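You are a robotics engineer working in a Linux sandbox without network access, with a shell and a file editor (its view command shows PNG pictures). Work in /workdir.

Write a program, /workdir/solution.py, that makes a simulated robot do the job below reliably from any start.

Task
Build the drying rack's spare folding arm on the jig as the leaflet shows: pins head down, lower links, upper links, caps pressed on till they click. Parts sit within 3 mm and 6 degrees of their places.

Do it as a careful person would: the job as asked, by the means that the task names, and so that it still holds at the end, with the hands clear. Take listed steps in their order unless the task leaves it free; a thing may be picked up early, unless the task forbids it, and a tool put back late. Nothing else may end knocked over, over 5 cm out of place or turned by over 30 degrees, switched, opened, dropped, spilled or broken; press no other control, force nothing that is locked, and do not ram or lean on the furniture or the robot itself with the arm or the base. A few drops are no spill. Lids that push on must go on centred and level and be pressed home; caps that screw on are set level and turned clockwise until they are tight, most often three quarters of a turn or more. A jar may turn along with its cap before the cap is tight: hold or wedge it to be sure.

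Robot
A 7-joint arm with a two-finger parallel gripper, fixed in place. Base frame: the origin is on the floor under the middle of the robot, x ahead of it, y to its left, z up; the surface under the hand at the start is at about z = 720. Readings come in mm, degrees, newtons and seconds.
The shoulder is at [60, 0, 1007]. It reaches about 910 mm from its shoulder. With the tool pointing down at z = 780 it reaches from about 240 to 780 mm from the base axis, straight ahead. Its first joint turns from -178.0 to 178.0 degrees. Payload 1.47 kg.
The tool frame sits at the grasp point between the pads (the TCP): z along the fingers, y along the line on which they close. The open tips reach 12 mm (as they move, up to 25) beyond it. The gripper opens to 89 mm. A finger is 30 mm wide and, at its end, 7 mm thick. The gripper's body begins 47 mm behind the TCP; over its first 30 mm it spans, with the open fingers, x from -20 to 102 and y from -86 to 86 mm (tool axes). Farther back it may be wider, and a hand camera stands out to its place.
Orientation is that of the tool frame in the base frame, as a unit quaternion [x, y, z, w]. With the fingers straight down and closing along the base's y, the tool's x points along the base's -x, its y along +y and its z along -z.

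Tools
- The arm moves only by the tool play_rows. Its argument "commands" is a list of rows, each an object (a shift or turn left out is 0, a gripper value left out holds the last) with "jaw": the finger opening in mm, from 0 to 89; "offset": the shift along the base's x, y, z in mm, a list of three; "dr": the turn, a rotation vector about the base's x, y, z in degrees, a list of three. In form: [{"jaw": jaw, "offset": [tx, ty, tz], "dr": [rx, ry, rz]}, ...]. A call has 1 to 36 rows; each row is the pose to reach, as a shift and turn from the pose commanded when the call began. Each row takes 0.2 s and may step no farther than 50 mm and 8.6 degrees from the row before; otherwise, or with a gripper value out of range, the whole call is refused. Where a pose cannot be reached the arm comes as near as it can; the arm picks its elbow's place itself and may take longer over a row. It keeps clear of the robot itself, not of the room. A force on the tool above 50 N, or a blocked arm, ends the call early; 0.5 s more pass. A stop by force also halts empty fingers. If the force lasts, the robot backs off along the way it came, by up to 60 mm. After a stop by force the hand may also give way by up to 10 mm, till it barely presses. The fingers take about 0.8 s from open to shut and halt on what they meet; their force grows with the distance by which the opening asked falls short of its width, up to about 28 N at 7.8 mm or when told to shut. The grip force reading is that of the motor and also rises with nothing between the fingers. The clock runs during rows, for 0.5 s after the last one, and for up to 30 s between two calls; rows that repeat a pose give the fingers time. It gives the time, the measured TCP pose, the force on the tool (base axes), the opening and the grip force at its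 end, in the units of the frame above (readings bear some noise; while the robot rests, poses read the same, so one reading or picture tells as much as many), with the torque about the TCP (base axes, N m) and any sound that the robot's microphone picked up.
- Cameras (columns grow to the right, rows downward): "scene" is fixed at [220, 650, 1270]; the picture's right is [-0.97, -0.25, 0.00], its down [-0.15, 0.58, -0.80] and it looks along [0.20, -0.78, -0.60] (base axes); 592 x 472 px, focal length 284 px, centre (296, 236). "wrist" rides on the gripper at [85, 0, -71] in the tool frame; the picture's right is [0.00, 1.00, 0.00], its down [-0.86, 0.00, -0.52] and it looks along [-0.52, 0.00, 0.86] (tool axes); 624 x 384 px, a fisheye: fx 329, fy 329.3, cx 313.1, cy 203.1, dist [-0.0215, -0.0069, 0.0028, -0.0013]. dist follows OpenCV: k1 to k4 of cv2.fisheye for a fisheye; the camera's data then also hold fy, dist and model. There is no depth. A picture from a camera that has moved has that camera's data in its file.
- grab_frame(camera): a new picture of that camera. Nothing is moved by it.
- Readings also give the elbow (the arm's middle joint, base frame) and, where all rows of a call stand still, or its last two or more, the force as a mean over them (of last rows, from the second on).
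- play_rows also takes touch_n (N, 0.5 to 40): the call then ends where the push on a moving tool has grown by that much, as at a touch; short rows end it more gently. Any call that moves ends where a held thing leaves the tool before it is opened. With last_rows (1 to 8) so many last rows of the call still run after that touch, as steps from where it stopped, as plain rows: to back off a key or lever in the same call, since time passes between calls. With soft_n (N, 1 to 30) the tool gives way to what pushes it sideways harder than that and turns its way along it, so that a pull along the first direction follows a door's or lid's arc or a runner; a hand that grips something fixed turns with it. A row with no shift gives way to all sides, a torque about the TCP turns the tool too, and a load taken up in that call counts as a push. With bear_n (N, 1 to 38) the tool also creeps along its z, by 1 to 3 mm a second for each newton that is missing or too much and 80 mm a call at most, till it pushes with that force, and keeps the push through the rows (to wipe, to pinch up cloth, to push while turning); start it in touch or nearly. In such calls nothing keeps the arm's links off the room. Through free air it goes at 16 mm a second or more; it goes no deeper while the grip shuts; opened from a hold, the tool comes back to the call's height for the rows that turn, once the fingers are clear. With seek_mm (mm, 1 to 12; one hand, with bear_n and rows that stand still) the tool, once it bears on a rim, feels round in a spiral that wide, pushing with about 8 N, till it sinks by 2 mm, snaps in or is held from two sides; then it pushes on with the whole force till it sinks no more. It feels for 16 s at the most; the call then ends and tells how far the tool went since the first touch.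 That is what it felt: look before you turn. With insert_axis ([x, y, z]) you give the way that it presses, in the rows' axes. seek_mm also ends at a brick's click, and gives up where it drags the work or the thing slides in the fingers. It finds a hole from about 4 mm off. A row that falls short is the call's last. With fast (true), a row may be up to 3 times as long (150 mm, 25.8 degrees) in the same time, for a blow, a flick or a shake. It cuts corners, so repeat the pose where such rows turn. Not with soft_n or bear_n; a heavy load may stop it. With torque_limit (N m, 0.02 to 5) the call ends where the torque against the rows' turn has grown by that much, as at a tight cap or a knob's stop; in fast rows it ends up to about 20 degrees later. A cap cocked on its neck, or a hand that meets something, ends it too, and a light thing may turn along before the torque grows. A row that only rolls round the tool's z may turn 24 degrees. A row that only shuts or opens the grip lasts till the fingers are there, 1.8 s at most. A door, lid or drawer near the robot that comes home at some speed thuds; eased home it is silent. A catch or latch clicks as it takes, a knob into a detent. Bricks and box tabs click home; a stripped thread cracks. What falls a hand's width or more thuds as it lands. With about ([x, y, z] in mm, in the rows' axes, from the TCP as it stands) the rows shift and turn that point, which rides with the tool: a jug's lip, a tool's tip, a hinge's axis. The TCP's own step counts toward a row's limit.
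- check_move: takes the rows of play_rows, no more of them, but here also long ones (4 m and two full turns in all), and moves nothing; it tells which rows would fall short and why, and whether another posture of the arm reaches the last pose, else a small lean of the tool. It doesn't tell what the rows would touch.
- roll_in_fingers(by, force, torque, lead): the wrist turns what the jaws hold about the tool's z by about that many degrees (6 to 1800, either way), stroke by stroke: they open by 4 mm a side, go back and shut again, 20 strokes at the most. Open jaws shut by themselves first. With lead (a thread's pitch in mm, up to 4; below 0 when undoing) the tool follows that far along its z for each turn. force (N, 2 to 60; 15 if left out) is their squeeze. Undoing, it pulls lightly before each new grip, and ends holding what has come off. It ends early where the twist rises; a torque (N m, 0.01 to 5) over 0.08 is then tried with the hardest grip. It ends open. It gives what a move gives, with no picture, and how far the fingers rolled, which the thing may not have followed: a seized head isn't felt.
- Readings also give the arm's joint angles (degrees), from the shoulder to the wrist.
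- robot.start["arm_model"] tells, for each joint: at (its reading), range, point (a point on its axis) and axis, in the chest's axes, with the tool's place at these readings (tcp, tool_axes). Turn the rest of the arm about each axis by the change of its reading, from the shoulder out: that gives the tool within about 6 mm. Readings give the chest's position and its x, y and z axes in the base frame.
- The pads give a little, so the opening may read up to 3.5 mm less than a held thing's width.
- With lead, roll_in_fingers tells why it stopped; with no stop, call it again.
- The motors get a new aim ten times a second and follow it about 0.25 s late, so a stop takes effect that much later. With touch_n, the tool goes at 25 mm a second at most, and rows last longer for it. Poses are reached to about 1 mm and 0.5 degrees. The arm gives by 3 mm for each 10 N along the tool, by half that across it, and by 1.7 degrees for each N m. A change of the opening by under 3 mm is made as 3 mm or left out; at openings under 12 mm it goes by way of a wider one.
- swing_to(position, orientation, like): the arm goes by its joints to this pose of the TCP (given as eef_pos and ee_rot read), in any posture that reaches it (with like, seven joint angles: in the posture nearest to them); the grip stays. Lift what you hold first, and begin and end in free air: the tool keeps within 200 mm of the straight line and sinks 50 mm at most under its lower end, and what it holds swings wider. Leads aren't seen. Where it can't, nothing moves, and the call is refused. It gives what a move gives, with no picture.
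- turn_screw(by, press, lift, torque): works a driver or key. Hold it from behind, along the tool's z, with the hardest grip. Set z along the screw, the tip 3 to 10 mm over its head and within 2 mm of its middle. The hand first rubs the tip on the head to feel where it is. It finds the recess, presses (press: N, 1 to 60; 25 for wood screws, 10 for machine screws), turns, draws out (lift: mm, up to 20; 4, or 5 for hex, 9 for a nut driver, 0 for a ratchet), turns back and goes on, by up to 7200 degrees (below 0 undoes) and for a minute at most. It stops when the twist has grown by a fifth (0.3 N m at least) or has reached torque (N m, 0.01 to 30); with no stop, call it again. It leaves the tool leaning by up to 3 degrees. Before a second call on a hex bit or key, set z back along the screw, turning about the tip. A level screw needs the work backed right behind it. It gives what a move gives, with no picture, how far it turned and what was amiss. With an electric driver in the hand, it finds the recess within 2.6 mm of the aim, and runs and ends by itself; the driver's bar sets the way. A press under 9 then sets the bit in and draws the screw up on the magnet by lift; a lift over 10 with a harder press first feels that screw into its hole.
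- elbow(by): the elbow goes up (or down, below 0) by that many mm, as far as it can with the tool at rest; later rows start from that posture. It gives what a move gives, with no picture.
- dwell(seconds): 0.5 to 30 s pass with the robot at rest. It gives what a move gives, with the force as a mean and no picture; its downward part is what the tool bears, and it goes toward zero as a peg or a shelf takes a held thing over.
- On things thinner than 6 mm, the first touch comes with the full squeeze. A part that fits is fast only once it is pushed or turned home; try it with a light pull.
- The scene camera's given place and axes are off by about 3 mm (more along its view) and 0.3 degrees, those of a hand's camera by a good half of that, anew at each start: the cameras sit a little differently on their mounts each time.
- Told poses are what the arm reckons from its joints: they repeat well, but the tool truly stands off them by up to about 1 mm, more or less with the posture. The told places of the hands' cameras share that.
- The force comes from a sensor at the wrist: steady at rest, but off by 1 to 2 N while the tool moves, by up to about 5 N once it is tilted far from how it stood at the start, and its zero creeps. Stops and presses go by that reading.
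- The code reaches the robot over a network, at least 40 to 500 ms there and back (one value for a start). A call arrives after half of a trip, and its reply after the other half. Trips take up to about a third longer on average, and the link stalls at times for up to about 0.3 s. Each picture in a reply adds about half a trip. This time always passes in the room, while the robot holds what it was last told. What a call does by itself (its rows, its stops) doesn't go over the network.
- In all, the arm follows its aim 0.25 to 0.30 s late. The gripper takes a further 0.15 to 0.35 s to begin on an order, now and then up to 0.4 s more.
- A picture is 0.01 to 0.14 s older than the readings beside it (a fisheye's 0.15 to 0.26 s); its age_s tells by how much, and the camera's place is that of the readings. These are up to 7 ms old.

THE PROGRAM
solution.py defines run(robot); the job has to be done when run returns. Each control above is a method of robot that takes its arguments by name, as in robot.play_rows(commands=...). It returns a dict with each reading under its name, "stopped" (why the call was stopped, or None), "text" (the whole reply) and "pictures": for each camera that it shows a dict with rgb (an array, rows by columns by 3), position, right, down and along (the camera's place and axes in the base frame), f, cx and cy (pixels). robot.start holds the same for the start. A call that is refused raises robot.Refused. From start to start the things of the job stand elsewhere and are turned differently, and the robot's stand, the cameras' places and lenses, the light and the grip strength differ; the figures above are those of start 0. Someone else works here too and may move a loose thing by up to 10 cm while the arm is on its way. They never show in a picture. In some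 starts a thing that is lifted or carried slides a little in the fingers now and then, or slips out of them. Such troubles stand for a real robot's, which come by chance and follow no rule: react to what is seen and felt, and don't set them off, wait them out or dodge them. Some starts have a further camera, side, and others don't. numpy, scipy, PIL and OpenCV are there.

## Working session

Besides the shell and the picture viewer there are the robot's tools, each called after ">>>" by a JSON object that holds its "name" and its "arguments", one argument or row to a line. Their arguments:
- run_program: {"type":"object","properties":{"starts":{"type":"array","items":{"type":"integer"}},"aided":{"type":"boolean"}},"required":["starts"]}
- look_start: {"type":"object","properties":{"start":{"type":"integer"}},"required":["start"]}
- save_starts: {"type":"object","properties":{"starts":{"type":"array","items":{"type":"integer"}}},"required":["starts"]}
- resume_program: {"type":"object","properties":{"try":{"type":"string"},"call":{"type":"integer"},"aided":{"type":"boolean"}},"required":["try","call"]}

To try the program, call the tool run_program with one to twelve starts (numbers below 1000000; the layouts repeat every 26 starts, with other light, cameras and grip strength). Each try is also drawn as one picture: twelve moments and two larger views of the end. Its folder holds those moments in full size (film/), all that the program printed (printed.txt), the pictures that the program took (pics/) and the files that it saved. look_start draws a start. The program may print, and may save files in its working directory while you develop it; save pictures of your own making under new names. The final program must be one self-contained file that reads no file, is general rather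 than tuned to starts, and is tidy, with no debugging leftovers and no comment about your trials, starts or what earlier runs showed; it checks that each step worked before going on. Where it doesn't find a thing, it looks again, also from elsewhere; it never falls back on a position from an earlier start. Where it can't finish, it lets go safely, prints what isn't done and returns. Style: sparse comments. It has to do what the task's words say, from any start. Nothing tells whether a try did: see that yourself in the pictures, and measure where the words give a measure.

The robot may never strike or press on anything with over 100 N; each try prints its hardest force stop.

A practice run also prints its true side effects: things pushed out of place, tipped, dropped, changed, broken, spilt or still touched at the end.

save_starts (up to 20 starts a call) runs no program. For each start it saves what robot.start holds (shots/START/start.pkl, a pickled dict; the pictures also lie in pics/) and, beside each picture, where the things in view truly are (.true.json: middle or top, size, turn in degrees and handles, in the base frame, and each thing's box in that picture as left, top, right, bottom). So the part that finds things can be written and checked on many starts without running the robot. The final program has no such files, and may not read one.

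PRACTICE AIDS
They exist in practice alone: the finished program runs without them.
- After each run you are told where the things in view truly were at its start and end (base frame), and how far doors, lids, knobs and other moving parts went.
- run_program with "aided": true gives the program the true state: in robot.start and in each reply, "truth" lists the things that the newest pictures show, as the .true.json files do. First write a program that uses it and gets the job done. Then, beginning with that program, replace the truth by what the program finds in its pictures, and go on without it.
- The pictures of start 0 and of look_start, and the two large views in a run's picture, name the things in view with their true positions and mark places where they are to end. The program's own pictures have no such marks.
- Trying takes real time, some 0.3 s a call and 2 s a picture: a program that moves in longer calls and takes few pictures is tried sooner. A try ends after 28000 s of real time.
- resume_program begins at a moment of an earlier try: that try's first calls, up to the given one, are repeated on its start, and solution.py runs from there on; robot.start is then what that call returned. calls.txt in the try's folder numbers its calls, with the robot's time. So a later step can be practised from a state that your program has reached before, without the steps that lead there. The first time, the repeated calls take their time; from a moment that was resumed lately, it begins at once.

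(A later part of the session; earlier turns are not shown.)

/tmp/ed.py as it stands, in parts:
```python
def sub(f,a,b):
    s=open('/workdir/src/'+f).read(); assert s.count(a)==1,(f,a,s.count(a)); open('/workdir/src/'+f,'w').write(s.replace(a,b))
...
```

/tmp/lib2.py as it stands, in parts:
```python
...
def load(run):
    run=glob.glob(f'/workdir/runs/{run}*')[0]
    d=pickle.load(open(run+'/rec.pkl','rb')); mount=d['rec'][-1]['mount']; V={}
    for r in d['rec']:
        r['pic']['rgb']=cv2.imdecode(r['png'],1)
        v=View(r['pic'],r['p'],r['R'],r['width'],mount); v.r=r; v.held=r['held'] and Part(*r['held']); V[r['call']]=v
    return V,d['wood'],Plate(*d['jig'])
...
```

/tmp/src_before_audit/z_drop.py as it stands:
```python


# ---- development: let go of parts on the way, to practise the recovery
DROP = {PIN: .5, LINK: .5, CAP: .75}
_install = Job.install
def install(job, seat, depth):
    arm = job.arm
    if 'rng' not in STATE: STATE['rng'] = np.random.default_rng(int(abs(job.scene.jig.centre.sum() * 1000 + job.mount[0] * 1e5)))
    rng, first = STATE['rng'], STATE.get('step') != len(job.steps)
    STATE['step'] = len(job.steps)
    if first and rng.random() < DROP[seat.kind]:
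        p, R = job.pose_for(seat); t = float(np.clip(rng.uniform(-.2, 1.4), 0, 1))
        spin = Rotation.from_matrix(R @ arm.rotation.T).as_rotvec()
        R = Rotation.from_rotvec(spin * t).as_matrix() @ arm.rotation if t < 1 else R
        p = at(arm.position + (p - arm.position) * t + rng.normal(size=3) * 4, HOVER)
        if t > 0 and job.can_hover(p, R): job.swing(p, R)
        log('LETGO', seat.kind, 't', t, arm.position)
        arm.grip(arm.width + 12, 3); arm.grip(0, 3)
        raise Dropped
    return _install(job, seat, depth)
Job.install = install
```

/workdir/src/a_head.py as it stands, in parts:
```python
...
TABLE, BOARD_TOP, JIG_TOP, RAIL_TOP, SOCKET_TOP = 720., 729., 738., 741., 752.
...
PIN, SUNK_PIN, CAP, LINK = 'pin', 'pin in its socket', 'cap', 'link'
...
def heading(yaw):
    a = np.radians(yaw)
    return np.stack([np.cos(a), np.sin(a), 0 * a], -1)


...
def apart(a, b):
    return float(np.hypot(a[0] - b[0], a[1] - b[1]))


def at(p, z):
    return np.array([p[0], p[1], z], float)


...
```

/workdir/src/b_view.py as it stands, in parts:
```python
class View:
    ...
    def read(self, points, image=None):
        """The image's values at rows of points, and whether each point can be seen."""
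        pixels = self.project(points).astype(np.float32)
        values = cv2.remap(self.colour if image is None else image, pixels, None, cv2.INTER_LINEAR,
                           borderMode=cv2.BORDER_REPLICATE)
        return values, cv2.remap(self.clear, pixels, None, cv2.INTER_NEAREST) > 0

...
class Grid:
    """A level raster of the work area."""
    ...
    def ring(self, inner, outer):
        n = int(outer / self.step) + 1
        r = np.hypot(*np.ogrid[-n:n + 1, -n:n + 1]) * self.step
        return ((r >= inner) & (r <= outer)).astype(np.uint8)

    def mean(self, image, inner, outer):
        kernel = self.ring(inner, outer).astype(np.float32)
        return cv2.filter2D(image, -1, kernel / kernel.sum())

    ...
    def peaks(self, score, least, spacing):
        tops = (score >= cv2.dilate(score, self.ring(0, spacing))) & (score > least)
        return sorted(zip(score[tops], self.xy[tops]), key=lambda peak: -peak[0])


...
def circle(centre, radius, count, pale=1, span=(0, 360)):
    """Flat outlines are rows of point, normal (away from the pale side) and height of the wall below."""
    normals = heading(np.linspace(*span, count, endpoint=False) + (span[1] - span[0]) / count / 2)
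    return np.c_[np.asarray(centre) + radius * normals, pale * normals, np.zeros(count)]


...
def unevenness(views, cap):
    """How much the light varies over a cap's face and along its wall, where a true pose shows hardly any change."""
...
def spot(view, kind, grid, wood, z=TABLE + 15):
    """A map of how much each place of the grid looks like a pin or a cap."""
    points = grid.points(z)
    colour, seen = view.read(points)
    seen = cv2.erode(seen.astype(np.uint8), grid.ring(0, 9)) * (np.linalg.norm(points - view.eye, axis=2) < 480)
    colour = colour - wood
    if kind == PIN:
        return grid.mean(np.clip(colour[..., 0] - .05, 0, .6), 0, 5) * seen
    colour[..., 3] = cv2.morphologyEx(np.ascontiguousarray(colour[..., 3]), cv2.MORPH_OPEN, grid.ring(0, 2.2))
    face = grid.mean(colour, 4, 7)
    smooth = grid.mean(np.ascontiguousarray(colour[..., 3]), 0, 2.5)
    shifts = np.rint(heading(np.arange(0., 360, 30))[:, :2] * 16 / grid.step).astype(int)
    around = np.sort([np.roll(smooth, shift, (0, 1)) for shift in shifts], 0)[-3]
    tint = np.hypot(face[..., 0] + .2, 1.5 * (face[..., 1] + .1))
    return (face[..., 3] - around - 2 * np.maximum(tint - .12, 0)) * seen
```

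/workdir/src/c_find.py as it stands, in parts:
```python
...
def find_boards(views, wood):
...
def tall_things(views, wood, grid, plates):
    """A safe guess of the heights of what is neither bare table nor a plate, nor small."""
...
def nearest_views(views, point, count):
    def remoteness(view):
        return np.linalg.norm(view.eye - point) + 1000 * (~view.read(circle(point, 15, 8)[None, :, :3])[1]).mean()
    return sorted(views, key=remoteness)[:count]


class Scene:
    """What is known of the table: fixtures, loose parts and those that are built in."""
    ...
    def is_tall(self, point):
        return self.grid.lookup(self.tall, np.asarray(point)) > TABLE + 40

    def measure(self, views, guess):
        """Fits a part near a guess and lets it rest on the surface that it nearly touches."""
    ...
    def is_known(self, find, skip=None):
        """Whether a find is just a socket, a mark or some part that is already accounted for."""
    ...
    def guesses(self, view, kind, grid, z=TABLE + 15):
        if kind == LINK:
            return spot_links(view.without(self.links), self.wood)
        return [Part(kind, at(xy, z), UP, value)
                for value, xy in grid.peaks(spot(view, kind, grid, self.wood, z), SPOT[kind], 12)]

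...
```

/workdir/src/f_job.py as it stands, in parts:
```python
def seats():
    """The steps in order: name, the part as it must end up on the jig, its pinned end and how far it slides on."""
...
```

```bash
cd /workdir && cat src/z_dev.py src/z_drop.py lib2.py ed.py; cat /tmp/t24.py; ls runs | tail -30
```

```text
# ---- development logging
import pickle, time, traceback, functools
np.set_printoptions(precision=1, suppress=True, linewidth=200)
LOG, REC, T0 = [], [], time.time()
NAMES = {'pivot pin': PIN, 'pin cap': CAP, 'flat link': LINK}
STATE = {'truth': None, 'calls': 0, 'pic': 0}
def log(*a, loud=False):
    line = '%d ' % STATE['calls'] + ' '.join(x if isinstance(x, str) else '%.2f' % x if isinstance(x, float) else str(x) for x in a)
    LOG.append(line)
    if loud: print(line)
def show(p):
    if p is None: return 'None'
    s = '%s %s t%.0f y%.0f s%.2f' % (p.kind, p.centre, p.tilt, yaw_of(p.axis), p.score)
    T = [t for t in STATE['truth'] or [] if NAMES.get(t['name']) == p.kind]
    if T:
        t = min(T, key=lambda t: apart(t['centre'], p.centre)); s += ' (err %s T%s)' % (p.centre - t['centre'] - (2.5 * UP if p.kind == LINK else 0), t.get('tilt'))
    return s
def spy(cls, name, after):
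    f = getattr(cls, name)
    @functools.wraps(f)
    def g(*a, **k):
        r = f(*a, **k); after(r, *a, **k); return r
    setattr(cls, name, g)
_note = Arm.note
def note(self, reply, aim=None):
    STATE['reply'] = reply; STATE['peak'] = max(STATE.get('peak', 0.), float(reply['ft_force'][2]))
    if reply['stopped'] and not any(w in reply['stopped'] for w in ('as much as was asked', 'it sank')): log('STOP', reply['stopped'][:100], np.array(reply['eef_pos']), loud='left the tool' not in reply['stopped'])
    if reply.get('heard') not in (None, 'snap'): log('HEARD', reply['heard'], loud=reply['heard'] != 'thud')
    try: return _note(self, reply, aim)
    except Dropped:
        log('DROPPED at', np.array(reply['eef_pos'])); raise
Arm.note = note
def looked(v, arm, *a, **k):
    v.call = STATE['calls']
    REC.append(dict(call=v.call, pic=v.picture, p=v.tcp, R=v.rotation, width=arm.width, truth=STATE['truth'], mount=v.mount.copy(), held=None if not STATE['job'].held else (STATE['job'].held.kind, STATE['job'].held.centre.copy(), STATE['job'].held.axis.copy())))
spy(Arm, 'look', looked)
spy(Arm, 'lower', lambda r, arm, h, *a: log('  lower', h, 'short', float(r), 'F', np.array(STATE['reply']['ft_force'])))
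spy(Arm, 'seek', lambda r, arm: log('  seek', arm.position, arm.force, STATE['reply'].get('the tool went since the first touch'), STATE['reply'].get('heard'), str(STATE['reply']['stopped'])[:45]))
spy(Arm, 'push', lambda r, arm, f: log('  push', arm.position, 'clicks', arm.clicks, 'peak', STATE.pop('peak', 0.)))
spy(Arm, 'swing', lambda r, arm, p, R, q, *a: abs(arm.joints - q).max() > 12 and log('  posture', q, arm.joints))
def surveyed(r, job):
    log('survey', job.surveys, 'jig', job.scene.jig.centre, job.scene.jig.yaw, 'mount', job.mount, [b.centre[:2] for b in job.scene.boards])
    for p in job.scene.loose: log('   ', show(p))
spy(Job, 'survey', surveyed)
spy(Job, 'first_survey', surveyed)
def reviewed(r, job):
    log('review pins', [int(s[1] in job.scene.built) for s in job.steps[:4]], 'missing', [job.scene.missing(k) for k in (PIN, LINK, CAP)])
    for p in job.scene.loose:
        if job.scene.on_jig(p, 60): log('   ', show(p))
spy(Job, 'review', reviewed)
_append = Job.look
def look(job, jaw=None):
    v = _append(job, jaw)
    if job.scene: REC[-1]['built'] = [n for n, s in enumerate(job.steps) if s[1] in job.scene.built]
    return v
Job.look = look
def sighted(j, scene, views):
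    log('  jig', 'None' if j is None else '%s %.1f' % ((j.centre - scene.jig.centre)[:2], j.yaw - scene.jig.yaw), len(views), loud=j is None or scene.has_moved(j))
spy(Scene, 'sight_jig', sighted)
_check = Job.check_hold
def check(job, view):
    before = job.held.moved(view.rotation, view.tcp); _check(job, view); after = job.held.moved(view.rotation, view.tcp)
    T = [t for t in STATE['truth'] or [] if NAMES.get(t['name']) == before.kind and t['centre'][2] > 780]
    if T:
        e = [view.rotation.T @ (np.array(T[0]['centre']) + 2.5 * UP * (p.kind == LINK) - p.centre) for p in (before, after)]
        log('  held', before.kind, 'true-prior', e[0], 'after', e[1], 'tilt', T[0]['tilt'], loud=abs(e[1]).max() > 2.5 or T[0]['tilt'] > 8)
    if np.linalg.norm(before.centre - after.centre) > 0: log('  SLID', view.rotation.T @ (after.centre - before.centre), angle(before.axis, after.axis))
Job.check_hold = check
spy(Job, 'press_home', lambda r, job, cap: log('  press_home', r, loud=not r))
spy(Job, 'inspect', lambda g, job, part, e: log('inspect', show(part), 'GONE' if part not in job.scene.loose else 'NOGRASP' if g is None else 'cost %.0f/%.0f yaw %.0f z %.1f open %d %s' % (g.cost, g.pinch.cost, g.yaw, g.position[2], g.opening, 'ready' * bool(g.ready) + 'tilted' * bool(g.pinch.tilt))))
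spy(Job, 'take', lambda r, job, part, g: log('  take', part.kind, job.arm.width, job.held and job.held.centre))
_blocked = Blocked.__init__
Blocked.__init__ = lambda self, *a: (log('BLOCKED', *a, loud=True), _blocked(self, *a))[1]
spy(Job, 'free_spot', lambda r, job, tilt: log('  aside', job.held.kind, 'tilt', tilt, r[0]))
spy(Job, 'install', lambda r, job, seat, d: log('  install', seat.kind, r))
spy(Job, 'verify', lambda r, job, seat, *a: log('  verify', seat.kind, r))
def run(robot, _run=run):
    _init = Job.__init__
    class Proxy:
        start, Refused = robot.start, robot.Refused
        def __getattr__(self, name):
            def call(**k):
                try: r = getattr(robot, name)(**k)
                except robot.Refused as e: log('REFUSED', name, str(e)[:40], STATE['job'].arm.joints, np.array(k.get('like', 0))); raise
                STATE['calls'] += 1
                if 'truth' in r and name == 'grab_frame': STATE['truth'] = r['truth']
                return r
            return call
    def init(self, robot): STATE['job'] = self; _init(self, robot)
    Job.__init__ = init
    try: _run(Proxy())
    except Exception: print(traceback.format_exc()[-500:])
    job = STATE['job']
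    print('calls', STATE['calls'], 'robot s', STATE['reply']['time_s'], 'real s %.0f' % (time.time() - T0), {w: sum(w in l for l in LOG) for w in ('aside', 'survey', 'review', 'GONE', 'NOGRASP', 'LETGO', 'DROPPED', 'install link False')})
    open('log.txt', 'w').write('\n'.join(LOG) + '\n')
    for r in REC: r['png'] = cv2.imencode('.png', r['pic']['rgb'])[1]; r['pic'] = {k: v for k, v in r['pic'].items() if k != 'rgb'}
    pickle.dump(dict(rec=REC, wood=job.scene and job.scene.wood, jig=job.scene and (job.scene.jig.centre, job.scene.jig.yaw)), open('rec.pkl', 'wb'))


# ---- development: let go of parts on the way, to practise the recovery
DROP = {PIN: .25, LINK: .75, CAP: .5}
_install = Job.install
def install(job, seat, depth):
    arm = job.arm
    if 'rng' not in STATE: STATE['rng'] = np.random.default_rng(int(abs(job.scene.jig.centre.sum() * 1000 + job.mount[0] * 1e5)))
    rng, first = STATE['rng'], id(seat) not in STATE.setdefault('done', set())
    STATE['done'].add(id(seat))
    if first and rng.random() < DROP[seat.kind]:
        p, R = job.pose_for(seat); t = float(np.clip(rng.uniform(.35, 1.1), 0, 1))
        spin = Rotation.from_matrix(R @ arm.rotation.T).as_rotvec()
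        R = Rotation.from_rotvec(spin * t).as_matrix() @ arm.rotation if t < 1 else R
        p = at(arm.position + (p - arm.position) * t + rng.normal(size=3) * 4, HOVER)
        if t > 0 and job.can_hover(p, R): job.swing(p, R)
        log('LETGO', seat.kind, 't', t, arm.position)
        arm.grip(arm.width + 12, 3); arm.grip(0, 3)
        raise Dropped
    return _install(job, seat, depth)
Job.install = install
import pickle,glob,sys,time,types
exec(''.join(open('/workdir/src/'+n).read() for n in ('a_head.py','b_view.py','c_find.py','d_arm.py','e_plan.py','f_job.py')))
np.set_printoptions(precision=1,suppress=True,linewidth=200)
def load(run):
    run=glob.glob(f'/workdir/runs/{run}*')[0]
    d=pickle.load(open(run+'/rec.pkl','rb')); mount=d['rec'][-1]['mount']; V={}
    for r in d['rec']:
        r['pic']['rgb']=cv2.imdecode(r['png'],1)
        v=View(r['pic'],r['p'],r['R'],r['width'],mount); v.r=r; v.held=r['held'] and Part(*r['held']); V[r['call']]=v
    return V,d['wood'],Plate(*d['jig'])
def crop(v,c,S=70,k=4,img=None):
    img=v.picture['rgb'] if img is None else img
    u=v.project(c); o=np.rint(u).astype(int)-S//2
    im=np.pad(img,((S,S),(S,S),(0,0)))[o[1]+S:o[1]+2*S,o[0]+S:o[0]+2*S]
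    return cv2.resize(im,None,fx=k,fy=k,interpolation=cv2.INTER_CUBIC),lambda P:(v.project(P)-o+.5)*k-.5
def draw(im,pr,v,p,col):
    if p.kind==LINK:
        side=unit(np.cross(UP,p.axis)); pts=p.centre+LINK_OUTLINE[:,:1]*p.axis+LINK_OUTLINE[:,1:2]*side
    else:
        pts,n,w=round_outline(p.kind,p.centre[None],p.axis[None],v.eye); pts=pts[0][w[0]>0]
    for q in pr(pts): cv2.circle(im,tuple(int(round(a)) for a in q),1,col,-1)
def sheet(ims,cols):
    while len(ims)%cols: ims.append(ims[0]*0)
    cv2.imwrite('/workdir/v/m.png',np.vstack([np.hstack(ims[i:i+cols]) for i in range(0,len(ims),cols)])[...,::-1])
def sub(f,a,b):
    s=open('/workdir/src/'+f).read(); assert s.count(a)==1,(f,a,s.count(a)); open('/workdir/src/'+f,'w').write(s.replace(a,b))
def between(f,a,b,new):
    s=open('/workdir/src/'+f).read(); i=s.index(a); j=s.index(b,i) if b else len(s); open('/workdir/src/'+f,'w').write(s[:i]+new+s[j:])
exec(open('/workdir/lib2.py').read())
ims=[]
for run,call in [a.split(':') for a in sys.argv[1:]]:
    run=glob.glob(f'/workdir/runs/{run}')[0]
    d=pickle.load(open(f'{run}/rec.pkl','rb')); mount=d['rec'][-1]['mount']; jig=Plate(*d['jig'])
    r=min(d['rec'],key=lambda r:abs(r['call']-int(call)))
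    im=cv2.imdecode(r['png'],1)[:300,62:562].copy()
    cv2.putText(im,'%s %d'%(run[-8:],r['call']),(5,14),0,.5,(255,255,0),1)
    ims.append(im)
sheet(ims,3)
023_start64
023_start65
023_start72
023_start76
024_start55
024_start57
024_start59
024_start62
024_start63
024_start66
024_start69
024_start70
024_start71
024_start74
024_start75
024_start77
025_start100
025_start78
025_start79
025_start81
025_start83
025_start89
025_start95
025_start97
026_start78
026_start79
026_start81
026_start83
026_start89
026_start95
```

```bash
cd /workdir && export OMP_NUM_THREADS=1 && grep -n -E "inspect|review|LETGO|survey|  cap " runs/026_start81/log.txt | cut -c1-170 | tail -60; python3 /tmp/t24.py 026_start81:581 026_start81:628 026_start81:666
```

```text
127:396     cap [583.3 -51.8 745. ] t0 y0 s0.59 (err [-0.7  0.2  0. ] T0)
128:402 inspect cap [583.7 -51.9 745. ] t0 y0 s0.61 (err [-0.3  0.1  0. ] T0) cost 18/0 yaw 30 z 766.0 open 28 ready
136:430 inspect cap [523.7 249.4 736. ] t0 y0 s0.65 (err [-0.3  0.4  0. ] T0) cost 0/0 yaw 30 z 757.0 open 34 ready
139:437 LETGO cap t 0.90 [535.7  96.6 825. ]
141:452 review pins [1, 1, 1, 1] missing [0, 0, 0]
142:452     cap [470.3 -55.4 747.4] t90 y19 s0.15 (err [-122.7  -75.4  -22.6] T0)
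143:458 inspect cap [467.4 -54.6 730.3] t61 y1 s0.21 (err [-125.6  -74.6  -39.7] T0) NOGRASP
144:464 inspect cap [468.3 -61.1 731.2] t90 y94 s0.28 (err [-124.7  -81.1  -38.8] T0) NOGRASP
145:470 inspect cap [468.3 -61.1 731.2] t90 y94 s0.28 (err [-124.7  -81.1  -38.8] T0) GONE
146:479 inspect cap [448.7 365.9 727. ] t0 y0 s0.51 (err [-1.3 -0.1  0. ] T0) cost 0/0 yaw 200 z 748.0 open 34 ready
158:527 inspect cap [ 446.2 -260.   727. ] t0 y0 s0.50 (err [0.2 0.  0. ] T0) cost 5/0 yaw 0 z 748.0 open 34 ready
161:534 LETGO cap t 0.62 [ 488.5 -125.7  824.8]
163:549 review pins [1, 1, 1, 1] missing [0, 0, 0]
164:549     cap [ 532.5 -146.8  730.6] t152 y-82 s0.37 (err [ 0.5 -0.8  3.6] T180)
165:549     cap [470.4 -55.2 747.4] t90 y19 s0.15 (err [-61.6  90.8  20.4] T180)
166:555 inspect cap [470.4 -55.2 747.4] t90 y19 s0.15 (err [-61.6  90.8  20.4] T180) GONE
167:566 inspect cap [ 532.2 -144.9  727. ] t180 y-180 s0.58 (err [0.2 1.1 0. ] T180) cost 60/60 yaw 270 z 755.0 open 28 tilted
172:581 inspect cap [356.4  30.  728.6] t155 y90 s0.58 (err [ 1.4 -2.   1.6] T180) GONE
174:607 survey 3 jig [537.7  20.4 752. ] -0.14 mount [ 0.2  1.2 -1.2 -0.  -0.1 -0.2] [array([581. , 327.8]), array([ 558. , -274.8])]
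175:607     cap [470.1 -44.4 737.7] t90 y-21 s0.20 (err [115.1 -76.4  10.7] T180)
176:607     cap [517.6 136.1 747.4] t90 y49 s0.16 (err [  1.6  21.1 -16.6] T180)
178:619 review pins [1, 1, 1, 1] missing [0, 0, 0]
179:619     cap [470.4 -55.3 747.4] t90 y19 s0.15 (err [-122.6  -75.3  -22.6] T0)
180:625 inspect cap [470.4 -55.3 747.4] t90 y19 s0.15 (err [-122.6  -75.3  -22.6] T0) GONE
181:628 inspect cap [352.8  32.6 727. ] t180 y-180 s0.32 (err [-2.2  0.6  0. ] T180) GONE
183:651 survey 4 jig [537.7  20.4 752. ] -0.14 mount [ 0.2  1.2 -1.2 -0.  -0.1 -0.2] [array([581.1, 327.7]), array([ 558.1, -275. ])]
184:651     cap [477.9 -65.  747.4] t90 y93 s0.17 (err [-115.1  -85.   -22.6] T0)
185:651     cap [475.7 -45.3 747.4] t90 y58 s0.16 (err [-117.3  -65.3  -22.6] T0)
187:663 review pins [1, 1, 1, 1] missing [0, 0, 1]
188:666 inspect cap [352.5  32.2 727. ] t180 y-180 s0.32 (err [-2.5  0.2  0. ] T180) GONE
190:695 survey 5 jig [537.7  20.4 752. ] -0.14 mount [ 0.2  1.2 -1.2 -0.  -0.1 -0.2] [array([580.7, 327.6]), array([ 558.1, -274.8])]
191:695     cap [471.3 -54.9 747.4] t90 y88 s0.22 (err [-121.7  -74.9  -22.6] T0)
193:707 review pins [1, 1, 1, 1] missing [0, 0, 0]
194:707     cap [470.5 -59.  747.4] t90 y28 s0.17 (err [-122.5  -79.   -22.6] T0)
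195:710 inspect cap [470.5 -59.  747.4] t90 y28 s0.17 (err [-122.5  -79.   -22.6] T0) GONE
196:713 inspect cap [352.7  32.2 727. ] t180 y-180 s0.32 (err [-2.3  0.2  0. ] T180) GONE
198:739 survey 6 jig [537.7  20.4 752. ] -0.14 mount [ 0.2  1.2 -1.2 -0.  -0.1 -0.2] [array([581. , 327.9]), array([ 557.8, -274.8])]
199:739     cap [471.9 -44.  747.4] t90 y52 s0.17 (err [-121.1  -64.   -22.6] T0)
201:751 review pins [1, 1, 1, 1] missing [0, 0, 0]
202:751     cap [470.1 -57.7 747.4] t90 y23 s0.17 (err [-122.9  -77.7  -22.6] T0)
203:754 inspect cap [470.1 -57.7 747.4] t90 y23 s0.17 (err [-122.9  -77.7  -22.6] T0) GONE
204:757 inspect cap [352.9  32.7 727. ] t180 y-180 s0.33 (err [-2.1  0.7  0. ] T180) GONE
206:780 survey 7 jig [537.7  20.4 752. ] -0.14 mount [ 0.2  1.2 -1.2 -0.  -0.1 -0.2] [array([580.9, 328. ]), array([ 557.9, -274.8])]
207:780     cap [478.  -65.2 747.4] t90 y-88 s0.19 (err [-115.   -85.2  -22.6] T0)
208:780     cap [580.8 108.7 742.9] t90 y73 s0.17 (err [ 42.8  28.7 -27.1] T0)
210:792 review pins [1, 1, 1, 1] missing [0, 0, 1]
211:795 inspect cap [352.8  32.4 727. ] t180 y-180 s0.32 (err [-2.2  0.4  0. ] T180) GONE
213:824 survey 8 jig [537.7  20.4 752. ] -0.14 mount [ 0.2  1.2 -1.2 -0.  -0.1 -0.2] [array([580.8, 327.7]), array([ 558. , -274.7])]
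214:824     cap [469.4 -41.8 731.9] t90 y91 s0.21 (err [114.4 -73.8   4.9] T180)
216:836 review pins [1, 1, 1, 1] missing [0, 0, 0]
217:836     cap [517.9 128.8 766.4] t90 y80 s0.17 (err [ 1.9 13.8  2.4] T180)
218:839 inspect cap [517.9 128.8 766.4] t90 y80 s0.17 (err [ 1.9 13.8  2.4] T180) GONE
219:842 inspect cap [352.8  32.2 727. ] t180 y-180 s0.33 (err [-2.2  0.2  0. ] T180) GONE
221:868 survey 9 jig [537.7  20.4 752. ] -0.14 mount [ 0.2  1.2 -1.2 -0.  -0.1 -0.2] [array([581. , 327.9]), array([ 558. , -275.1])]
222:868     cap [478.  -74.6 747.4] t90 y95 s0.20 (err [-115.   -94.6  -22.6] T0)
223:868     cap [472.7 -44.8 747.4] t90 y66 s0.16 (err [-120.3  -64.8  -22.6] T0)
225:880 review pins [1, 1, 1, 1] missing [0, 0, 0]
226:880     cap [470.2 -59.  747.4] t90 y29 s0.17 (err [-122.8  -79.   -22.6] T0)
227:886 inspect cap [470.2 -59.  747.4] t90 y29 s0.17 (err [-122.8  -79.   -22.6] T0) GONE
228:889 inspect cap [353.   32.3 727. ] t180 y-180 s0.32 (err [-2.   0.3  0. ] T180) GONE
```

View /workdir/v/m.png

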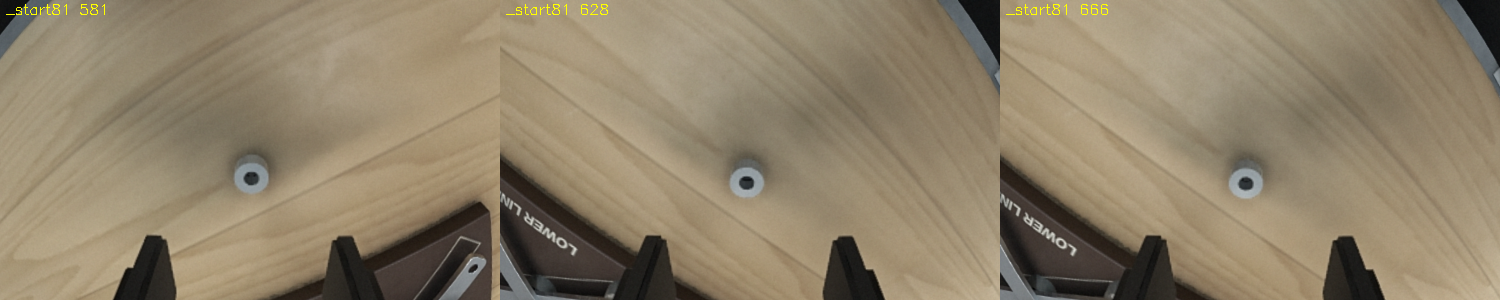

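```bash
cd /workdir && export OMP_NUM_THREADS=1 && cat > /tmp/t30.py <<'E'
exec(open('/workdir/lib2.py').read())
V,wood,jig=load('026_start81')
print(wood)
for c in (581,628,666):
    v=V[c]; p=np.array([355,32,727.])
    grid=Grid(p-60,p+60,1.5)
    for z in (727,731,735,738):
        s=spot(v,CAP,grid,wood,z)
        print(c,z,[(round(float(a),2),b) for a,b in grid.peaks(s,-.2,12)[:2]])
    col,_=v.read(circle(at(p,734),6.5,12)[None,:,:3]); print(np.round((col[0]-wood).mean(0),2).tolist())
    col,_=v.read(circle(at(p,734),16,12)[None,:,:3]); print(np.round((col[0]-wood)[:,3],2).tolist())
E
python3 /tmp/t30.py; ls /tmp/*.py | tr '\n' ' '; cat /tmp/t26.py
```

```text
[0.3 0.1 5.  4.9]
581 727 [(0.02, array([367. ,  21.5])), (-0.0, array([403. ,  54.5]))]
581 731 [(0.03, array([356.5,  30.5])), (-0.0, array([398.5,  54.5]))]
581 735 [(0.02, array([355.,  32.])), (-0.0, array([347.5, -28. ]))]
581 738 [(0.03, array([353.5,  32. ])), (-0.0, array([344.5, -28. ]))]
[-0.3100000023841858, -0.17000000178813934, 0.019999999552965164, 0.14000000059604645]
[-0.029999999329447746, -0.10999999940395355, -0.25999999046325684, -0.41999998688697815, -0.5299999713897705, -0.46000000834465027, -0.33000001311302185, -0.20000000298023224, -0.2199999988079071, -0.10999999940395355, -0.019999999552965164, -0.0]
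628 727 [(0.06, array([367.,  41.])), (-0.0, array([404.5,  15.5]))]
628 731 [(0.06, array([356.5,  32. ])), (-0.0, array([337. ,  90.5]))]
628 735 [(0.07, array([355.,  32.])), (-0.0, array([334. ,  90.5]))]
628 738 [(0.08, array([353.5,  30.5])), (-0.0, array([331. ,  90.5]))]
[-0.30000001192092896, -0.1599999964237213, 0.09000000357627869, 0.2199999988079071]
[0.009999999776482582, -0.009999999776482582, 0.0, -0.10999999940395355, -0.20000000298023224, -0.25999999046325684, -0.44999998807907104, -0.49000000953674316, -0.33000001311302185, -0.15000000596046448, -0.03999999910593033, -0.009999999776482582]
666 727 [(0.08, array([358. ,  33.5])), (-0.0, array([404.5,  15.5]))]
666 731 [(0.08, array([356.5,  32. ])), (-0.0, array([400. ,  15.5]))]
666 735 [(0.09, array([355.,  32.])), (-0.0, array([334. ,  90.5]))]
666 738 [(0.11, array([353.5,  30.5])), (-0.0, array([331. ,  90.5]))]
[-0.30000001192092896, -0.15000000596046448, 0.11999999731779099, 0.25]
[0.019999999552965164, 0.019999999552965164, 0.029999999329447746, -0.07000000029802322, -0.17000000178813934, -0.25, -0.41999998688697815, -0.49000000953674316, -0.3100000023841858, -0.11999999731779099, -0.019999999552965164, 0.019999999552965164]
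/tmp/col.py /tmp/dump.py /tmp/e1.py /tmp/ed.py /tmp/feat.py /tmp/geo.py /tmp/ik.py /tmp/k.py /tmp/lib.py /tmp/lib2.py /tmp/m.py /tmp/mc.py /tmp/mc2.py /tmp/o.py /tmp/sheet.py /tmp/sol17.py /tmp/t1.py /tmp/t10.py /tmp/t11.py /tmp/t12.py /tmp/t13.py /tmp/t2.py /tmp/t20.py /tmp/t21.py /tmp/t22.py /tmp/t23.py /tmp/t24.py /tmp/t25.py /tmp/t26.py /tmp/t27.py /tmp/t3.py /tmp/t30.py /tmp/t4.py /tmp/t5.py /tmp/t6.py /tmp/t7.py /tmp/t8.py /tmp/t9.py exec(open('/workdir/lib2.py').read())
N={'pivot pin':PIN,'pin cap':CAP,'flat link':LINK}
for run in sys.argv[1:]:
    V,wood,jig=load(run); views=[v for v in list(V.values())[:7]]
    T={}
    for v in views:
        for t in v.r['truth']:
            if t['name'] in N: T[tuple(t['centre'])]=N[t['name']]
    s=Scene(wood,jig); t0=time.time(); s.update(views)
    errs=[min([apart(p.centre,c) for p in s.loose if p.kind==k] or [999]) for c,k in T.items()]
    print(run,len(T),len(s.loose),'max err %.1f'%max(errs),'flat',[int(s.lies_flat(p)) for p in s.loose if p.kind==LINK],'%.0fs'%(time.time()-t0))
```

```bash
cd /workdir && export OMP_NUM_THREADS=1 && grep -h -A4 "review pins" runs/026*/log.txt | grep -E "^[0-9]+     (pin|link|cap)" | cut -c1-110 | awk '{print}' | head -70; cat /tmp/t27.py; nproc
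```

```text
117     link [ 578.2 -275.   746. ] t90 y90 s0.69 (err [ 0.2 -0.   0.5] T0)
117     link [646.7 307.  746. ] t90 y85 s0.67 (err [ 0.7 -0.   0.5] T0)
117     link [591.8 312.  746. ] t90 y85 s0.65 (err [ 0.8 -0.   0.5] T0)
117     link [ 633.1 -274.8  746. ] t90 y90 s0.65 (err [0.1 0.2 0.5] T0)
197     link [646.7 307.  746. ] t90 y85 s0.67 (err [ 0.7 -0.   0.5] T0)
197     link [591.8 312.  746. ] t90 y85 s0.65 (err [ 0.8 -0.   0.5] T0)
197     link [ 633.1 -274.8  746. ] t90 y90 s0.65 (err [0.1 0.2 0.5] T0)
197     link [570.7 -27.2 743. ] t90 y119 s0.79 (err [-0.3 -0.2  0.5] T180)
227     link [646.7 307.  746. ] t90 y85 s0.67
227     link [591.8 312.  746. ] t90 y85 s0.65
227     link [ 633.1 -274.8  746. ] t90 y90 s0.65
301     link [646.7 307.  746. ] t90 y85 s0.67 (err [ 0.7 -0.   0.5] T0)
301     link [ 593.9 -115.2  743. ] t83 y64 s0.56 (err [-0.1 -2.2 -4.5] T12)
64     link [578.4 265.  746. ] t90 y90 s0.75 (err [0.4 0.  0.5] T0)
64     link [ 577.8 -325.5  746. ] t90 y90 s0.75 (err [-0.2 -0.5  0.5] T0)
64     link [ 632.8 -325.4  746. ] t90 y90 s0.74 (err [-0.2 -0.4  0.5] T0)
64     link [633.3 264.8 746. ] t90 y90 s0.73 (err [ 0.3 -0.2  0.5] T0)
204     link [578.4 265.  746. ] t90 y90 s0.75 (err [0.4 0.  0.5] T0)
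204     link [ 632.8 -325.4  746. ] t90 y90 s0.74 (err [-0.2 -0.4  0.5] T0)
204     link [633.3 264.8 746. ] t90 y90 s0.73 (err [ 0.3 -0.2  0.5] T0)
204     link [555.6 -70.7 743. ] t90 y120 s0.82 (err [ 0.6 -0.7  0.5] T0)
234     link [578.4 265.  746. ] t90 y90 s0.75 (err [0.4 0.  0.5] T0)
234     link [ 632.8 -325.4  746. ] t90 y90 s0.74 (err [-0.2 -0.4  0.5] T0)
234     link [633.3 264.8 746. ] t90 y90 s0.73 (err [ 0.3 -0.2  0.5] T0)
308     link [633.3 264.8 746. ] t90 y90 s0.73 (err [ 0.3 -0.2  0.5] T0)
308     link [ 597.  -174.6  744.1] t84 y65 s0.57 (err [ 1.  -0.6 -1.4] T13)
338     link [633.3 264.8 746. ] t90 y90 s0.73 (err [ 0.3 -0.2  0.5] T0)
391     link [596.1  93.3 750.3] t80 y-109 s0.70 (err [ 1.1 -0.7 -0.2] T15)
119     link [ 578.4 -273.9  746. ] t90 y90 s0.76 (err [0.4 1.1 0.5] T0)
119     link [654.7 313.7 746. ] t90 y80 s0.75 (err [-0.3 -0.3  0.5] T0)
119     link [ 633.2 -273.9  746. ] t90 y90 s0.71 (err [0.2 1.1 0.5] T0)
119     pin [536.1  17.5 751. ] t0 y0 s0.51 (err [0.1 0.5 0. ] T0)
238     link [654.7 313.7 746. ] t90 y80 s0.75 (err [-0.3 -0.3  0.5] T0)
238     link [ 633.2 -273.9  746. ] t90 y90 s0.71 (err [0.2 1.1 0.5] T0)
238     link [545.5  20.1 743. ] t90 y124 s0.84 (err [-0.5  0.1  0.5] T0)
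267     link [654.7 313.7 746. ] t90 y80 s0.75 (err [-0.3 -0.3  0.5] T0)
267     link [ 633.2 -273.9  746. ] t90 y90 s0.71 (err [0.2 1.1 0.5] T0)
396     cap [583.3 -51.8 745. ] t0 y0 s0.59 (err [-0.7  0.2  0. ] T0)
452     cap [470.3 -55.4 747.4] t90 y19 s0.15 (err [-122.7  -75.4  -22.6] T0)
549     cap [ 532.5 -146.8  730.6] t152 y-82 s0.37 (err [ 0.5 -0.8  3.6] T180)
549     cap [470.4 -55.2 747.4] t90 y19 s0.15 (err [-61.6  90.8  20.4] T180)
619     cap [470.4 -55.3 747.4] t90 y19 s0.15 (err [-122.6  -75.3  -22.6] T0)
695     cap [471.3 -54.9 747.4] t90 y88 s0.22 (err [-121.7  -74.9  -22.6] T0)
707     cap [470.5 -59.  747.4] t90 y28 s0.17 (err [-122.5  -79.   -22.6] T0)
751     cap [470.1 -57.7 747.4] t90 y23 s0.17 (err [-122.9  -77.7  -22.6] T0)
824     cap [469.4 -41.8 731.9] t90 y91 s0.21 (err [114.4 -73.8   4.9] T180)
836     cap [517.9 128.8 766.4] t90 y80 s0.17 (err [ 1.9 13.8  2.4] T180)
880     cap [470.2 -59.  747.4] t90 y29 s0.17 (err [-122.8  -79.   -22.6] T0)
69     link [ 682.6 -328.8  746. ] t90 y90 s0.74 (err [-0.4  0.2  0.5] T0)
69     link [627.6 264.9 746. ] t90 y90 s0.72 (err [-0.4 -0.1  0.5] T0)
69     link [682.5 264.9 746. ] t90 y90 s0.72 (err [-0.5 -0.1  0.5] T0)
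69     link [ 627.6 -328.4  746. ] t90 y90 s0.71 (err [-0.4  0.6  0.5] T0)
266     link [ 682.6 -328.8  746. ] t90 y90 s0.74 (err [-0.4  0.2  0.5] T0)
266     link [ 627.6 -328.4  746. ] t90 y90 s0.71 (err [-0.4  0.6  0.5] T0)
266     link [638.1 122.4 743. ] t90 y107 s0.67 (err [ 0.1  1.4 -1.5] T1)
296     link [ 682.6 -328.8  746. ] t90 y90 s0.74 (err [-0.4  0.2  0.5] T0)
296     link [ 627.6 -328.4  746. ] t90 y90 s0.71 (err [-0.4  0.6  0.5] T0)
347     link [ 682.6 -328.8  746. ] t90 y90 s0.74 (err [-0.4  0.2  0.5] T0)
347     link [584.4  -5.  761.5] t90 y51 s0.83 (err [-0.6  0.  -0. ] T0)
377     link [ 682.6 -328.8  746. ] t90 y90 s0.74 (err [-0.4  0.2  0.5] T0)
428     link [ 618.5 -204.8  741.5] t85 y58 s0.56 (err [-0.5  0.2 -2. ] T12)
90     link [577.4 266.5 746. ] t90 y90 s0.70 (err [-0.6  1.5  0.5] T0)
90     link [631.8 266.5 746. ] t90 y90 s0.64 (err [-1.2  1.5  0.5] T0)
90     pin [ 446.6 -119.9  726.7] t103 y-16 s0.26 (err [1.6 1.1 0.7] T103)
237     link [631.8 266.5 746. ] t90 y90 s0.64 (err [-1.2  1.5  0.5] T0)
237     link [557.6 167.2 739. ] t94 y107 s0.67 (err [-1.4  1.2 -0.5] T4)
267     link [631.8 266.5 746. ] t90 y90 s0.64 (err [-1.2  1.5  0.5] T0)
341     link [ 575.5 -106.5  755.6] t80 y-134 s0.59 (err [-0.5  0.5  0.1] T16)
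64     link [ 680.2 -318.5  746. ] t90 y87 s0.73 (err [0.2 0.5 0.5] T0)
64     link [ 625.3 -315.8  746. ] t90 y87 s0.71 (err [0.3 1.2 0.5] T0)
exec(open('/workdir/lib2.py').read())
V,wood,jig=load('024_start66'); views=[v for v in list(V.values())[:7]]
s=Scene(wood,jig); m=Scene.measure
def spy(self,vs,g):
    r=m(self,vs,g)
    if g.kind!=LINK: print(g.kind,g.centre[:2],'%.2f'%g.score,'->',r.centre,'%.0f %.2f'%(r.tilt,r.score))
    return r
Scene.measure=spy; s.update(views)
1
```

```bash
cd /workdir && export OMP_NUM_THREADS=1 && cat > /tmp/t31.py <<'E'
exec(open('/workdir/lib2.py').read())
def spot2(view, grid, wood, z, k, tol):
    points = grid.points(z)
    colour, seen = view.read(points)
    seen = cv2.erode(seen.astype(np.uint8), grid.ring(0, 9)) * (np.linalg.norm(points - view.eye, axis=2) < 480)
    colour = colour - wood
    colour[..., 3] = cv2.morphologyEx(colour[..., 3] - k*np.maximum(colour[...,0]+.25,0), cv2.MORPH_OPEN, grid.ring(0, 2.2))
    face = grid.mean(colour, 4, 7)
    smooth = grid.mean(np.ascontiguousarray(colour[..., 3]), 0, 2.5)
    shifts = np.rint(heading(np.arange(0., 360, 30))[:, :2] * 16 / grid.step).astype(int)
    around = np.sort([np.roll(smooth, shift, (0, 1)) for shift in shifts], 0)[-3]
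    tint = np.hypot(face[..., 0] + .2, 1.5 * (face[..., 1] + .1))
    return (face[..., 3] - around - 2 * np.maximum(tint - tol, 0)) * seen
VAR=[(0,.12),(.6,.12),(1,.12),(1,.15)]
rows=[];false=np.zeros(len(VAR));nv=0
for run in sorted(glob.glob('/workdir/runs/02[2-6]_*')):
    name=run.split('/')[-1]
    try: V,wood,jig=load(name)
    except Exception as e: continue
    for c,v in V.items():
        if v.held or not v.r['truth']: continue
        caps=[t for t in v.r['truth'] if t['name']=='pin cap']
        for t in caps:
            p=np.array(t['centre'],float)
            if p[2]>750 or apart(p,v.tcp)>20 or v.tcp[2]>890: continue
            grid=Grid(p-150,p+150,1.5); out=[]
            nv+=1
            for n,(k,tol) in enumerate(VAR):
                s=spot2(v,grid,wood,p[2]+4,k,tol)
                out.append(s[np.linalg.norm(grid.xy-p[:2],axis=2)<10].max())
                false[n]+=sum(all(apart(xy,u['centre'])>15 for u in caps) and apart(xy,p)<130 for _,xy in grid.peaks(s,.12,12))
            rows.append((name,c,p[2],t['tilt'],out))
A=np.array([r[4] for r in rows])
print(len(A),'false/view',false/nv*10)
for q in (0,1,2,5,10,50): print(q,np.round(np.percentile(A,q,axis=0),2).tolist())
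print((A<.12).mean(0)*100)
for r in sorted(rows,key=lambda r:r[4][0])[:25]: print(r[:4],np.round(r[4],2).astype(float).round(2).tolist())
E
time python3 /tmp/t31.py
```

```text
446 false/view [20.4 21.3 21.7 22.7]
0 [-0.07000000029802322, -0.07000000029802322, -0.07000000029802322, -0.07000000029802322]
1 [-0.05000000074505806, -0.05000000074505806, -0.05000000074505806, -0.05000000074505806]
2 [-0.009999999776482582, -0.009999999776482582, -0.009999999776482582, -0.009999999776482582]
5 [0.2199999988079071, 0.3400000035762787, 0.3799999952316284, 0.4399999976158142]
10 [0.30000001192092896, 0.4300000071525574, 0.47999998927116394, 0.5099999904632568]
50 [0.5, 0.5899999737739563, 0.6499999761581421, 0.6700000166893005]
[4.  2.2 2.2 2.2]
('025_start78', 384, np.float64(745.0), 0) [-0.07, -0.07, -0.07, -0.07]
('025_start78', 756, np.float64(745.0), 0) [-0.07, -0.07, -0.07, -0.07]
('025_start78', 390, np.float64(745.0), 0) [-0.07, -0.07, -0.07, -0.07]
('025_start78', 669, np.float64(745.0), 0) [-0.06, -0.06, -0.06, -0.06]
('025_start78', 582, np.float64(745.0), 0) [-0.05, -0.05, -0.05, -0.05]
('025_start78', 608, np.float64(745.0), 0) [-0.05, -0.05, -0.05, -0.05]
('025_start78', 695, np.float64(745.0), 0) [-0.05, -0.05, -0.05, -0.05]
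('025_start78', 640, np.float64(745.0), 0) [-0.02, -0.02, -0.02, -0.02]
('025_start78', 727, np.float64(745.0), 0) [-0.02, -0.02, -0.02, -0.02]
('025_start78', 553, np.float64(745.0), 0) [-0.01, -0.01, -0.01, -0.01]
('026_start81', 581, np.float64(727.0), 180) [0.03, 0.17, 0.26, 0.32]
('026_start81', 757, np.float64(727.0), 180) [0.05, 0.19, 0.28, 0.31]
('026_start81', 628, np.float64(727.0), 180) [0.06, 0.2, 0.29, 0.33]
('026_start81', 889, np.float64(727.0), 180) [0.06, 0.2, 0.29, 0.32]
('026_start81', 795, np.float64(727.0), 180) [0.07, 0.21, 0.31, 0.33]
('026_start81', 713, np.float64(727.0), 180) [0.07, 0.22, 0.31, 0.33]
('026_start81', 842, np.float64(727.0), 180) [0.08, 0.22, 0.32, 0.33]
('026_start81', 666, np.float64(727.0), 180) [0.08, 0.22, 0.32, 0.34]
('025_start95', 675, np.float64(745.0), 0) [0.15, 0.2, 0.23, 0.25]
('023_start53', 240, np.float64(727.0), 180) [0.15, 0.23, 0.28, 0.34]
('025_start95', 448, np.float64(727.0), 180) [0.21, 0.34, 0.43, 0.46]
('024_start77', 340, np.float64(736.0), 0) [0.21, 0.31, 0.38, 0.43]
('025_start78', 371, np.float64(736.0), 0) [0.22, 0.34, 0.42, 0.46]
('024_start55', 311, np.float64(727.0), 0) [0.23, 0.34, 0.42, 0.48]
('026_start95', 914, np.float64(727.0), 180) [0.23, 0.37, 0.46, 0.46]
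real	1m27.748s
user	1m19.634s
sys	0m3.965s
```

```bash
cd /workdir && export OMP_NUM_THREADS=1 && python3 - <<'E'
exec(open('/workdir/ed.py').read())
sub('b_view.py',"""    colour[..., 3] = cv2.morphologyEx(np.ascontiguousarray(colour[..., 3]), cv2.MORPH_OPEN, grid.ring(0, 2.2))
""","""    pale = colour[..., 3] - np.maximum(colour[..., 0] + .25, 0)
    colour[..., 3] = cv2.morphologyEx(pale, cv2.MORPH_OPEN, grid.ring(0, 2.2))
""")
sub('b_view.py',"np.maximum(tint - .12, 0)) * seen","np.maximum(tint - .15, 0)) * seen")
E
cat > /tmp/t32.py <<'E'
exec(open('/workdir/lib2.py').read())
import re
STEPS=list(seats())
def scene_at(V,wood,jig,call):
    s=Scene(wood,jig); first=list(V.values())[:7]
    s.boards=find_boards(first,wood); s.tall=tall_things(first,wood,s.grid,s.plates)
    s.built=[STEPS[n][1] for n in V[call].r['built']]
    return s
if __name__=='__main__':
  for a in sys.argv[1:]:
    run,calls=a.split(':'); V,wood,jig=load(run); keys=list(V)
    for call in map(int,calls.split(',')):
        i=keys.index(call); views=[V[k] for k in keys[i-3:i+1]]
        s=scene_at(V,wood,jig,call)
        T=[t for v in views for t in v.r['truth'] if t['name']=='pin cap']
        grid=Grid(jig.centre-230,jig.centre+230,1.5); tried=[]
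        for g in sorted((g for v in views for g in s.guesses(v,CAP,grid,SOCKET_TOP-3)),key=lambda g:-g.score):
            if len(tried)<12 and all(apart(g.centre,p)>14 for p in tried) and not s.is_tall(g.centre) and not s.is_known(g):
                tried.append(g.centre); vs=nearest_views(views,g.centre,3); f=s.measure(vs,g)
                e=min(apart(t['centre'],f.centre) for t in T)
                if f.score>.1: print(run,call,(g.centre-jig.centre)[:2],'spot %.2f fit %.2f uneven %.2f err %.0f'%(g.score,f.score,unevenness(vs,f),e),'z %.0f t %.0f'%(f.centre[2],f.tilt))
E
grep -H "review pins" runs/026_start{81,95}/log.txt | cut -c1-100 | head -40
```

```text
runs/026_start81/log.txt:119 review pins [1, 1, 0, 0] missing [0, 0, 0]
runs/026_start81/log.txt:238 review pins [1, 1, 1, 1] missing [0, 0, 0]
runs/026_start81/log.txt:267 review pins [1, 1, 1, 1] missing [0, 0, 0]
runs/026_start81/log.txt:396 review pins [1, 1, 1, 1] missing [0, 0, 0]
runs/026_start81/log.txt:452 review pins [1, 1, 1, 1] missing [0, 0, 0]
runs/026_start81/log.txt:549 review pins [1, 1, 1, 1] missing [0, 0, 0]
runs/026_start81/log.txt:619 review pins [1, 1, 1, 1] missing [0, 0, 0]
runs/026_start81/log.txt:663 review pins [1, 1, 1, 1] missing [0, 0, 1]
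runs/026_start81/log.txt:707 review pins [1, 1, 1, 1] missing [0, 0, 0]
runs/026_start81/log.txt:751 review pins [1, 1, 1, 1] missing [0, 0, 0]
runs/026_start81/log.txt:792 review pins [1, 1, 1, 1] missing [0, 0, 1]
runs/026_start81/log.txt:836 review pins [1, 1, 1, 1] missing [0, 0, 0]
runs/026_start81/log.txt:880 review pins [1, 1, 1, 1] missing [0, 0, 0]
runs/026_start95/log.txt:64 review pins [0, 0, 0, 0] missing [0, 0, 0]
runs/026_start95/log.txt:197 review pins [1, 1, 1, 1] missing [0, 0, 0]
runs/026_start95/log.txt:227 review pins [1, 1, 1, 1] missing [0, 0, 0]
runs/026_start95/log.txt:283 review pins [1, 1, 1, 1] missing [0, 0, 0]
runs/026_start95/log.txt:313 review pins [1, 1, 1, 1] missing [0, 0, 0]
runs/026_start95/log.txt:352 review pins [1, 1, 1, 1] missing [0, 0, 0]
runs/026_start95/log.txt:406 review pins [1, 1, 1, 1] missing [0, 0, 0]
runs/026_start95/log.txt:436 review pins [1, 1, 1, 1] missing [0, 0, 0]
runs/026_start95/log.txt:507 review pins [1, 1, 1, 1] missing [0, 0, 0]
runs/026_start95/log.txt:590 review pins [1, 1, 1, 1] missing [0, 0, 0]
runs/026_start95/log.txt:709 review pins [1, 1, 1, 1] missing [0, 0, 0]
runs/026_start95/log.txt:801 review pins [1, 1, 1, 1] missing [0, 0, 0]
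runs/026_start95/log.txt:872 review pins [1, 1, 1, 1] missing [0, 0, 0]
runs/026_start95/log.txt:1027 review pins [1, 1, 1, 1] missing [0, 0, 0]
runs/026_start95/log.txt:1095 review pins [1, 1, 1, 1] missing [0, 0, 0]
runs/026_start95/log.txt:1160 review pins [1, 1, 1, 1] missing [0, 0, 0]
runs/026_start95/log.txt:1231 review pins [1, 1, 1, 1] missing [0, 0, 0]
runs/026_start95/log.txt:1299 review pins [1, 1, 1, 1] missing [0, 0, 0]
```

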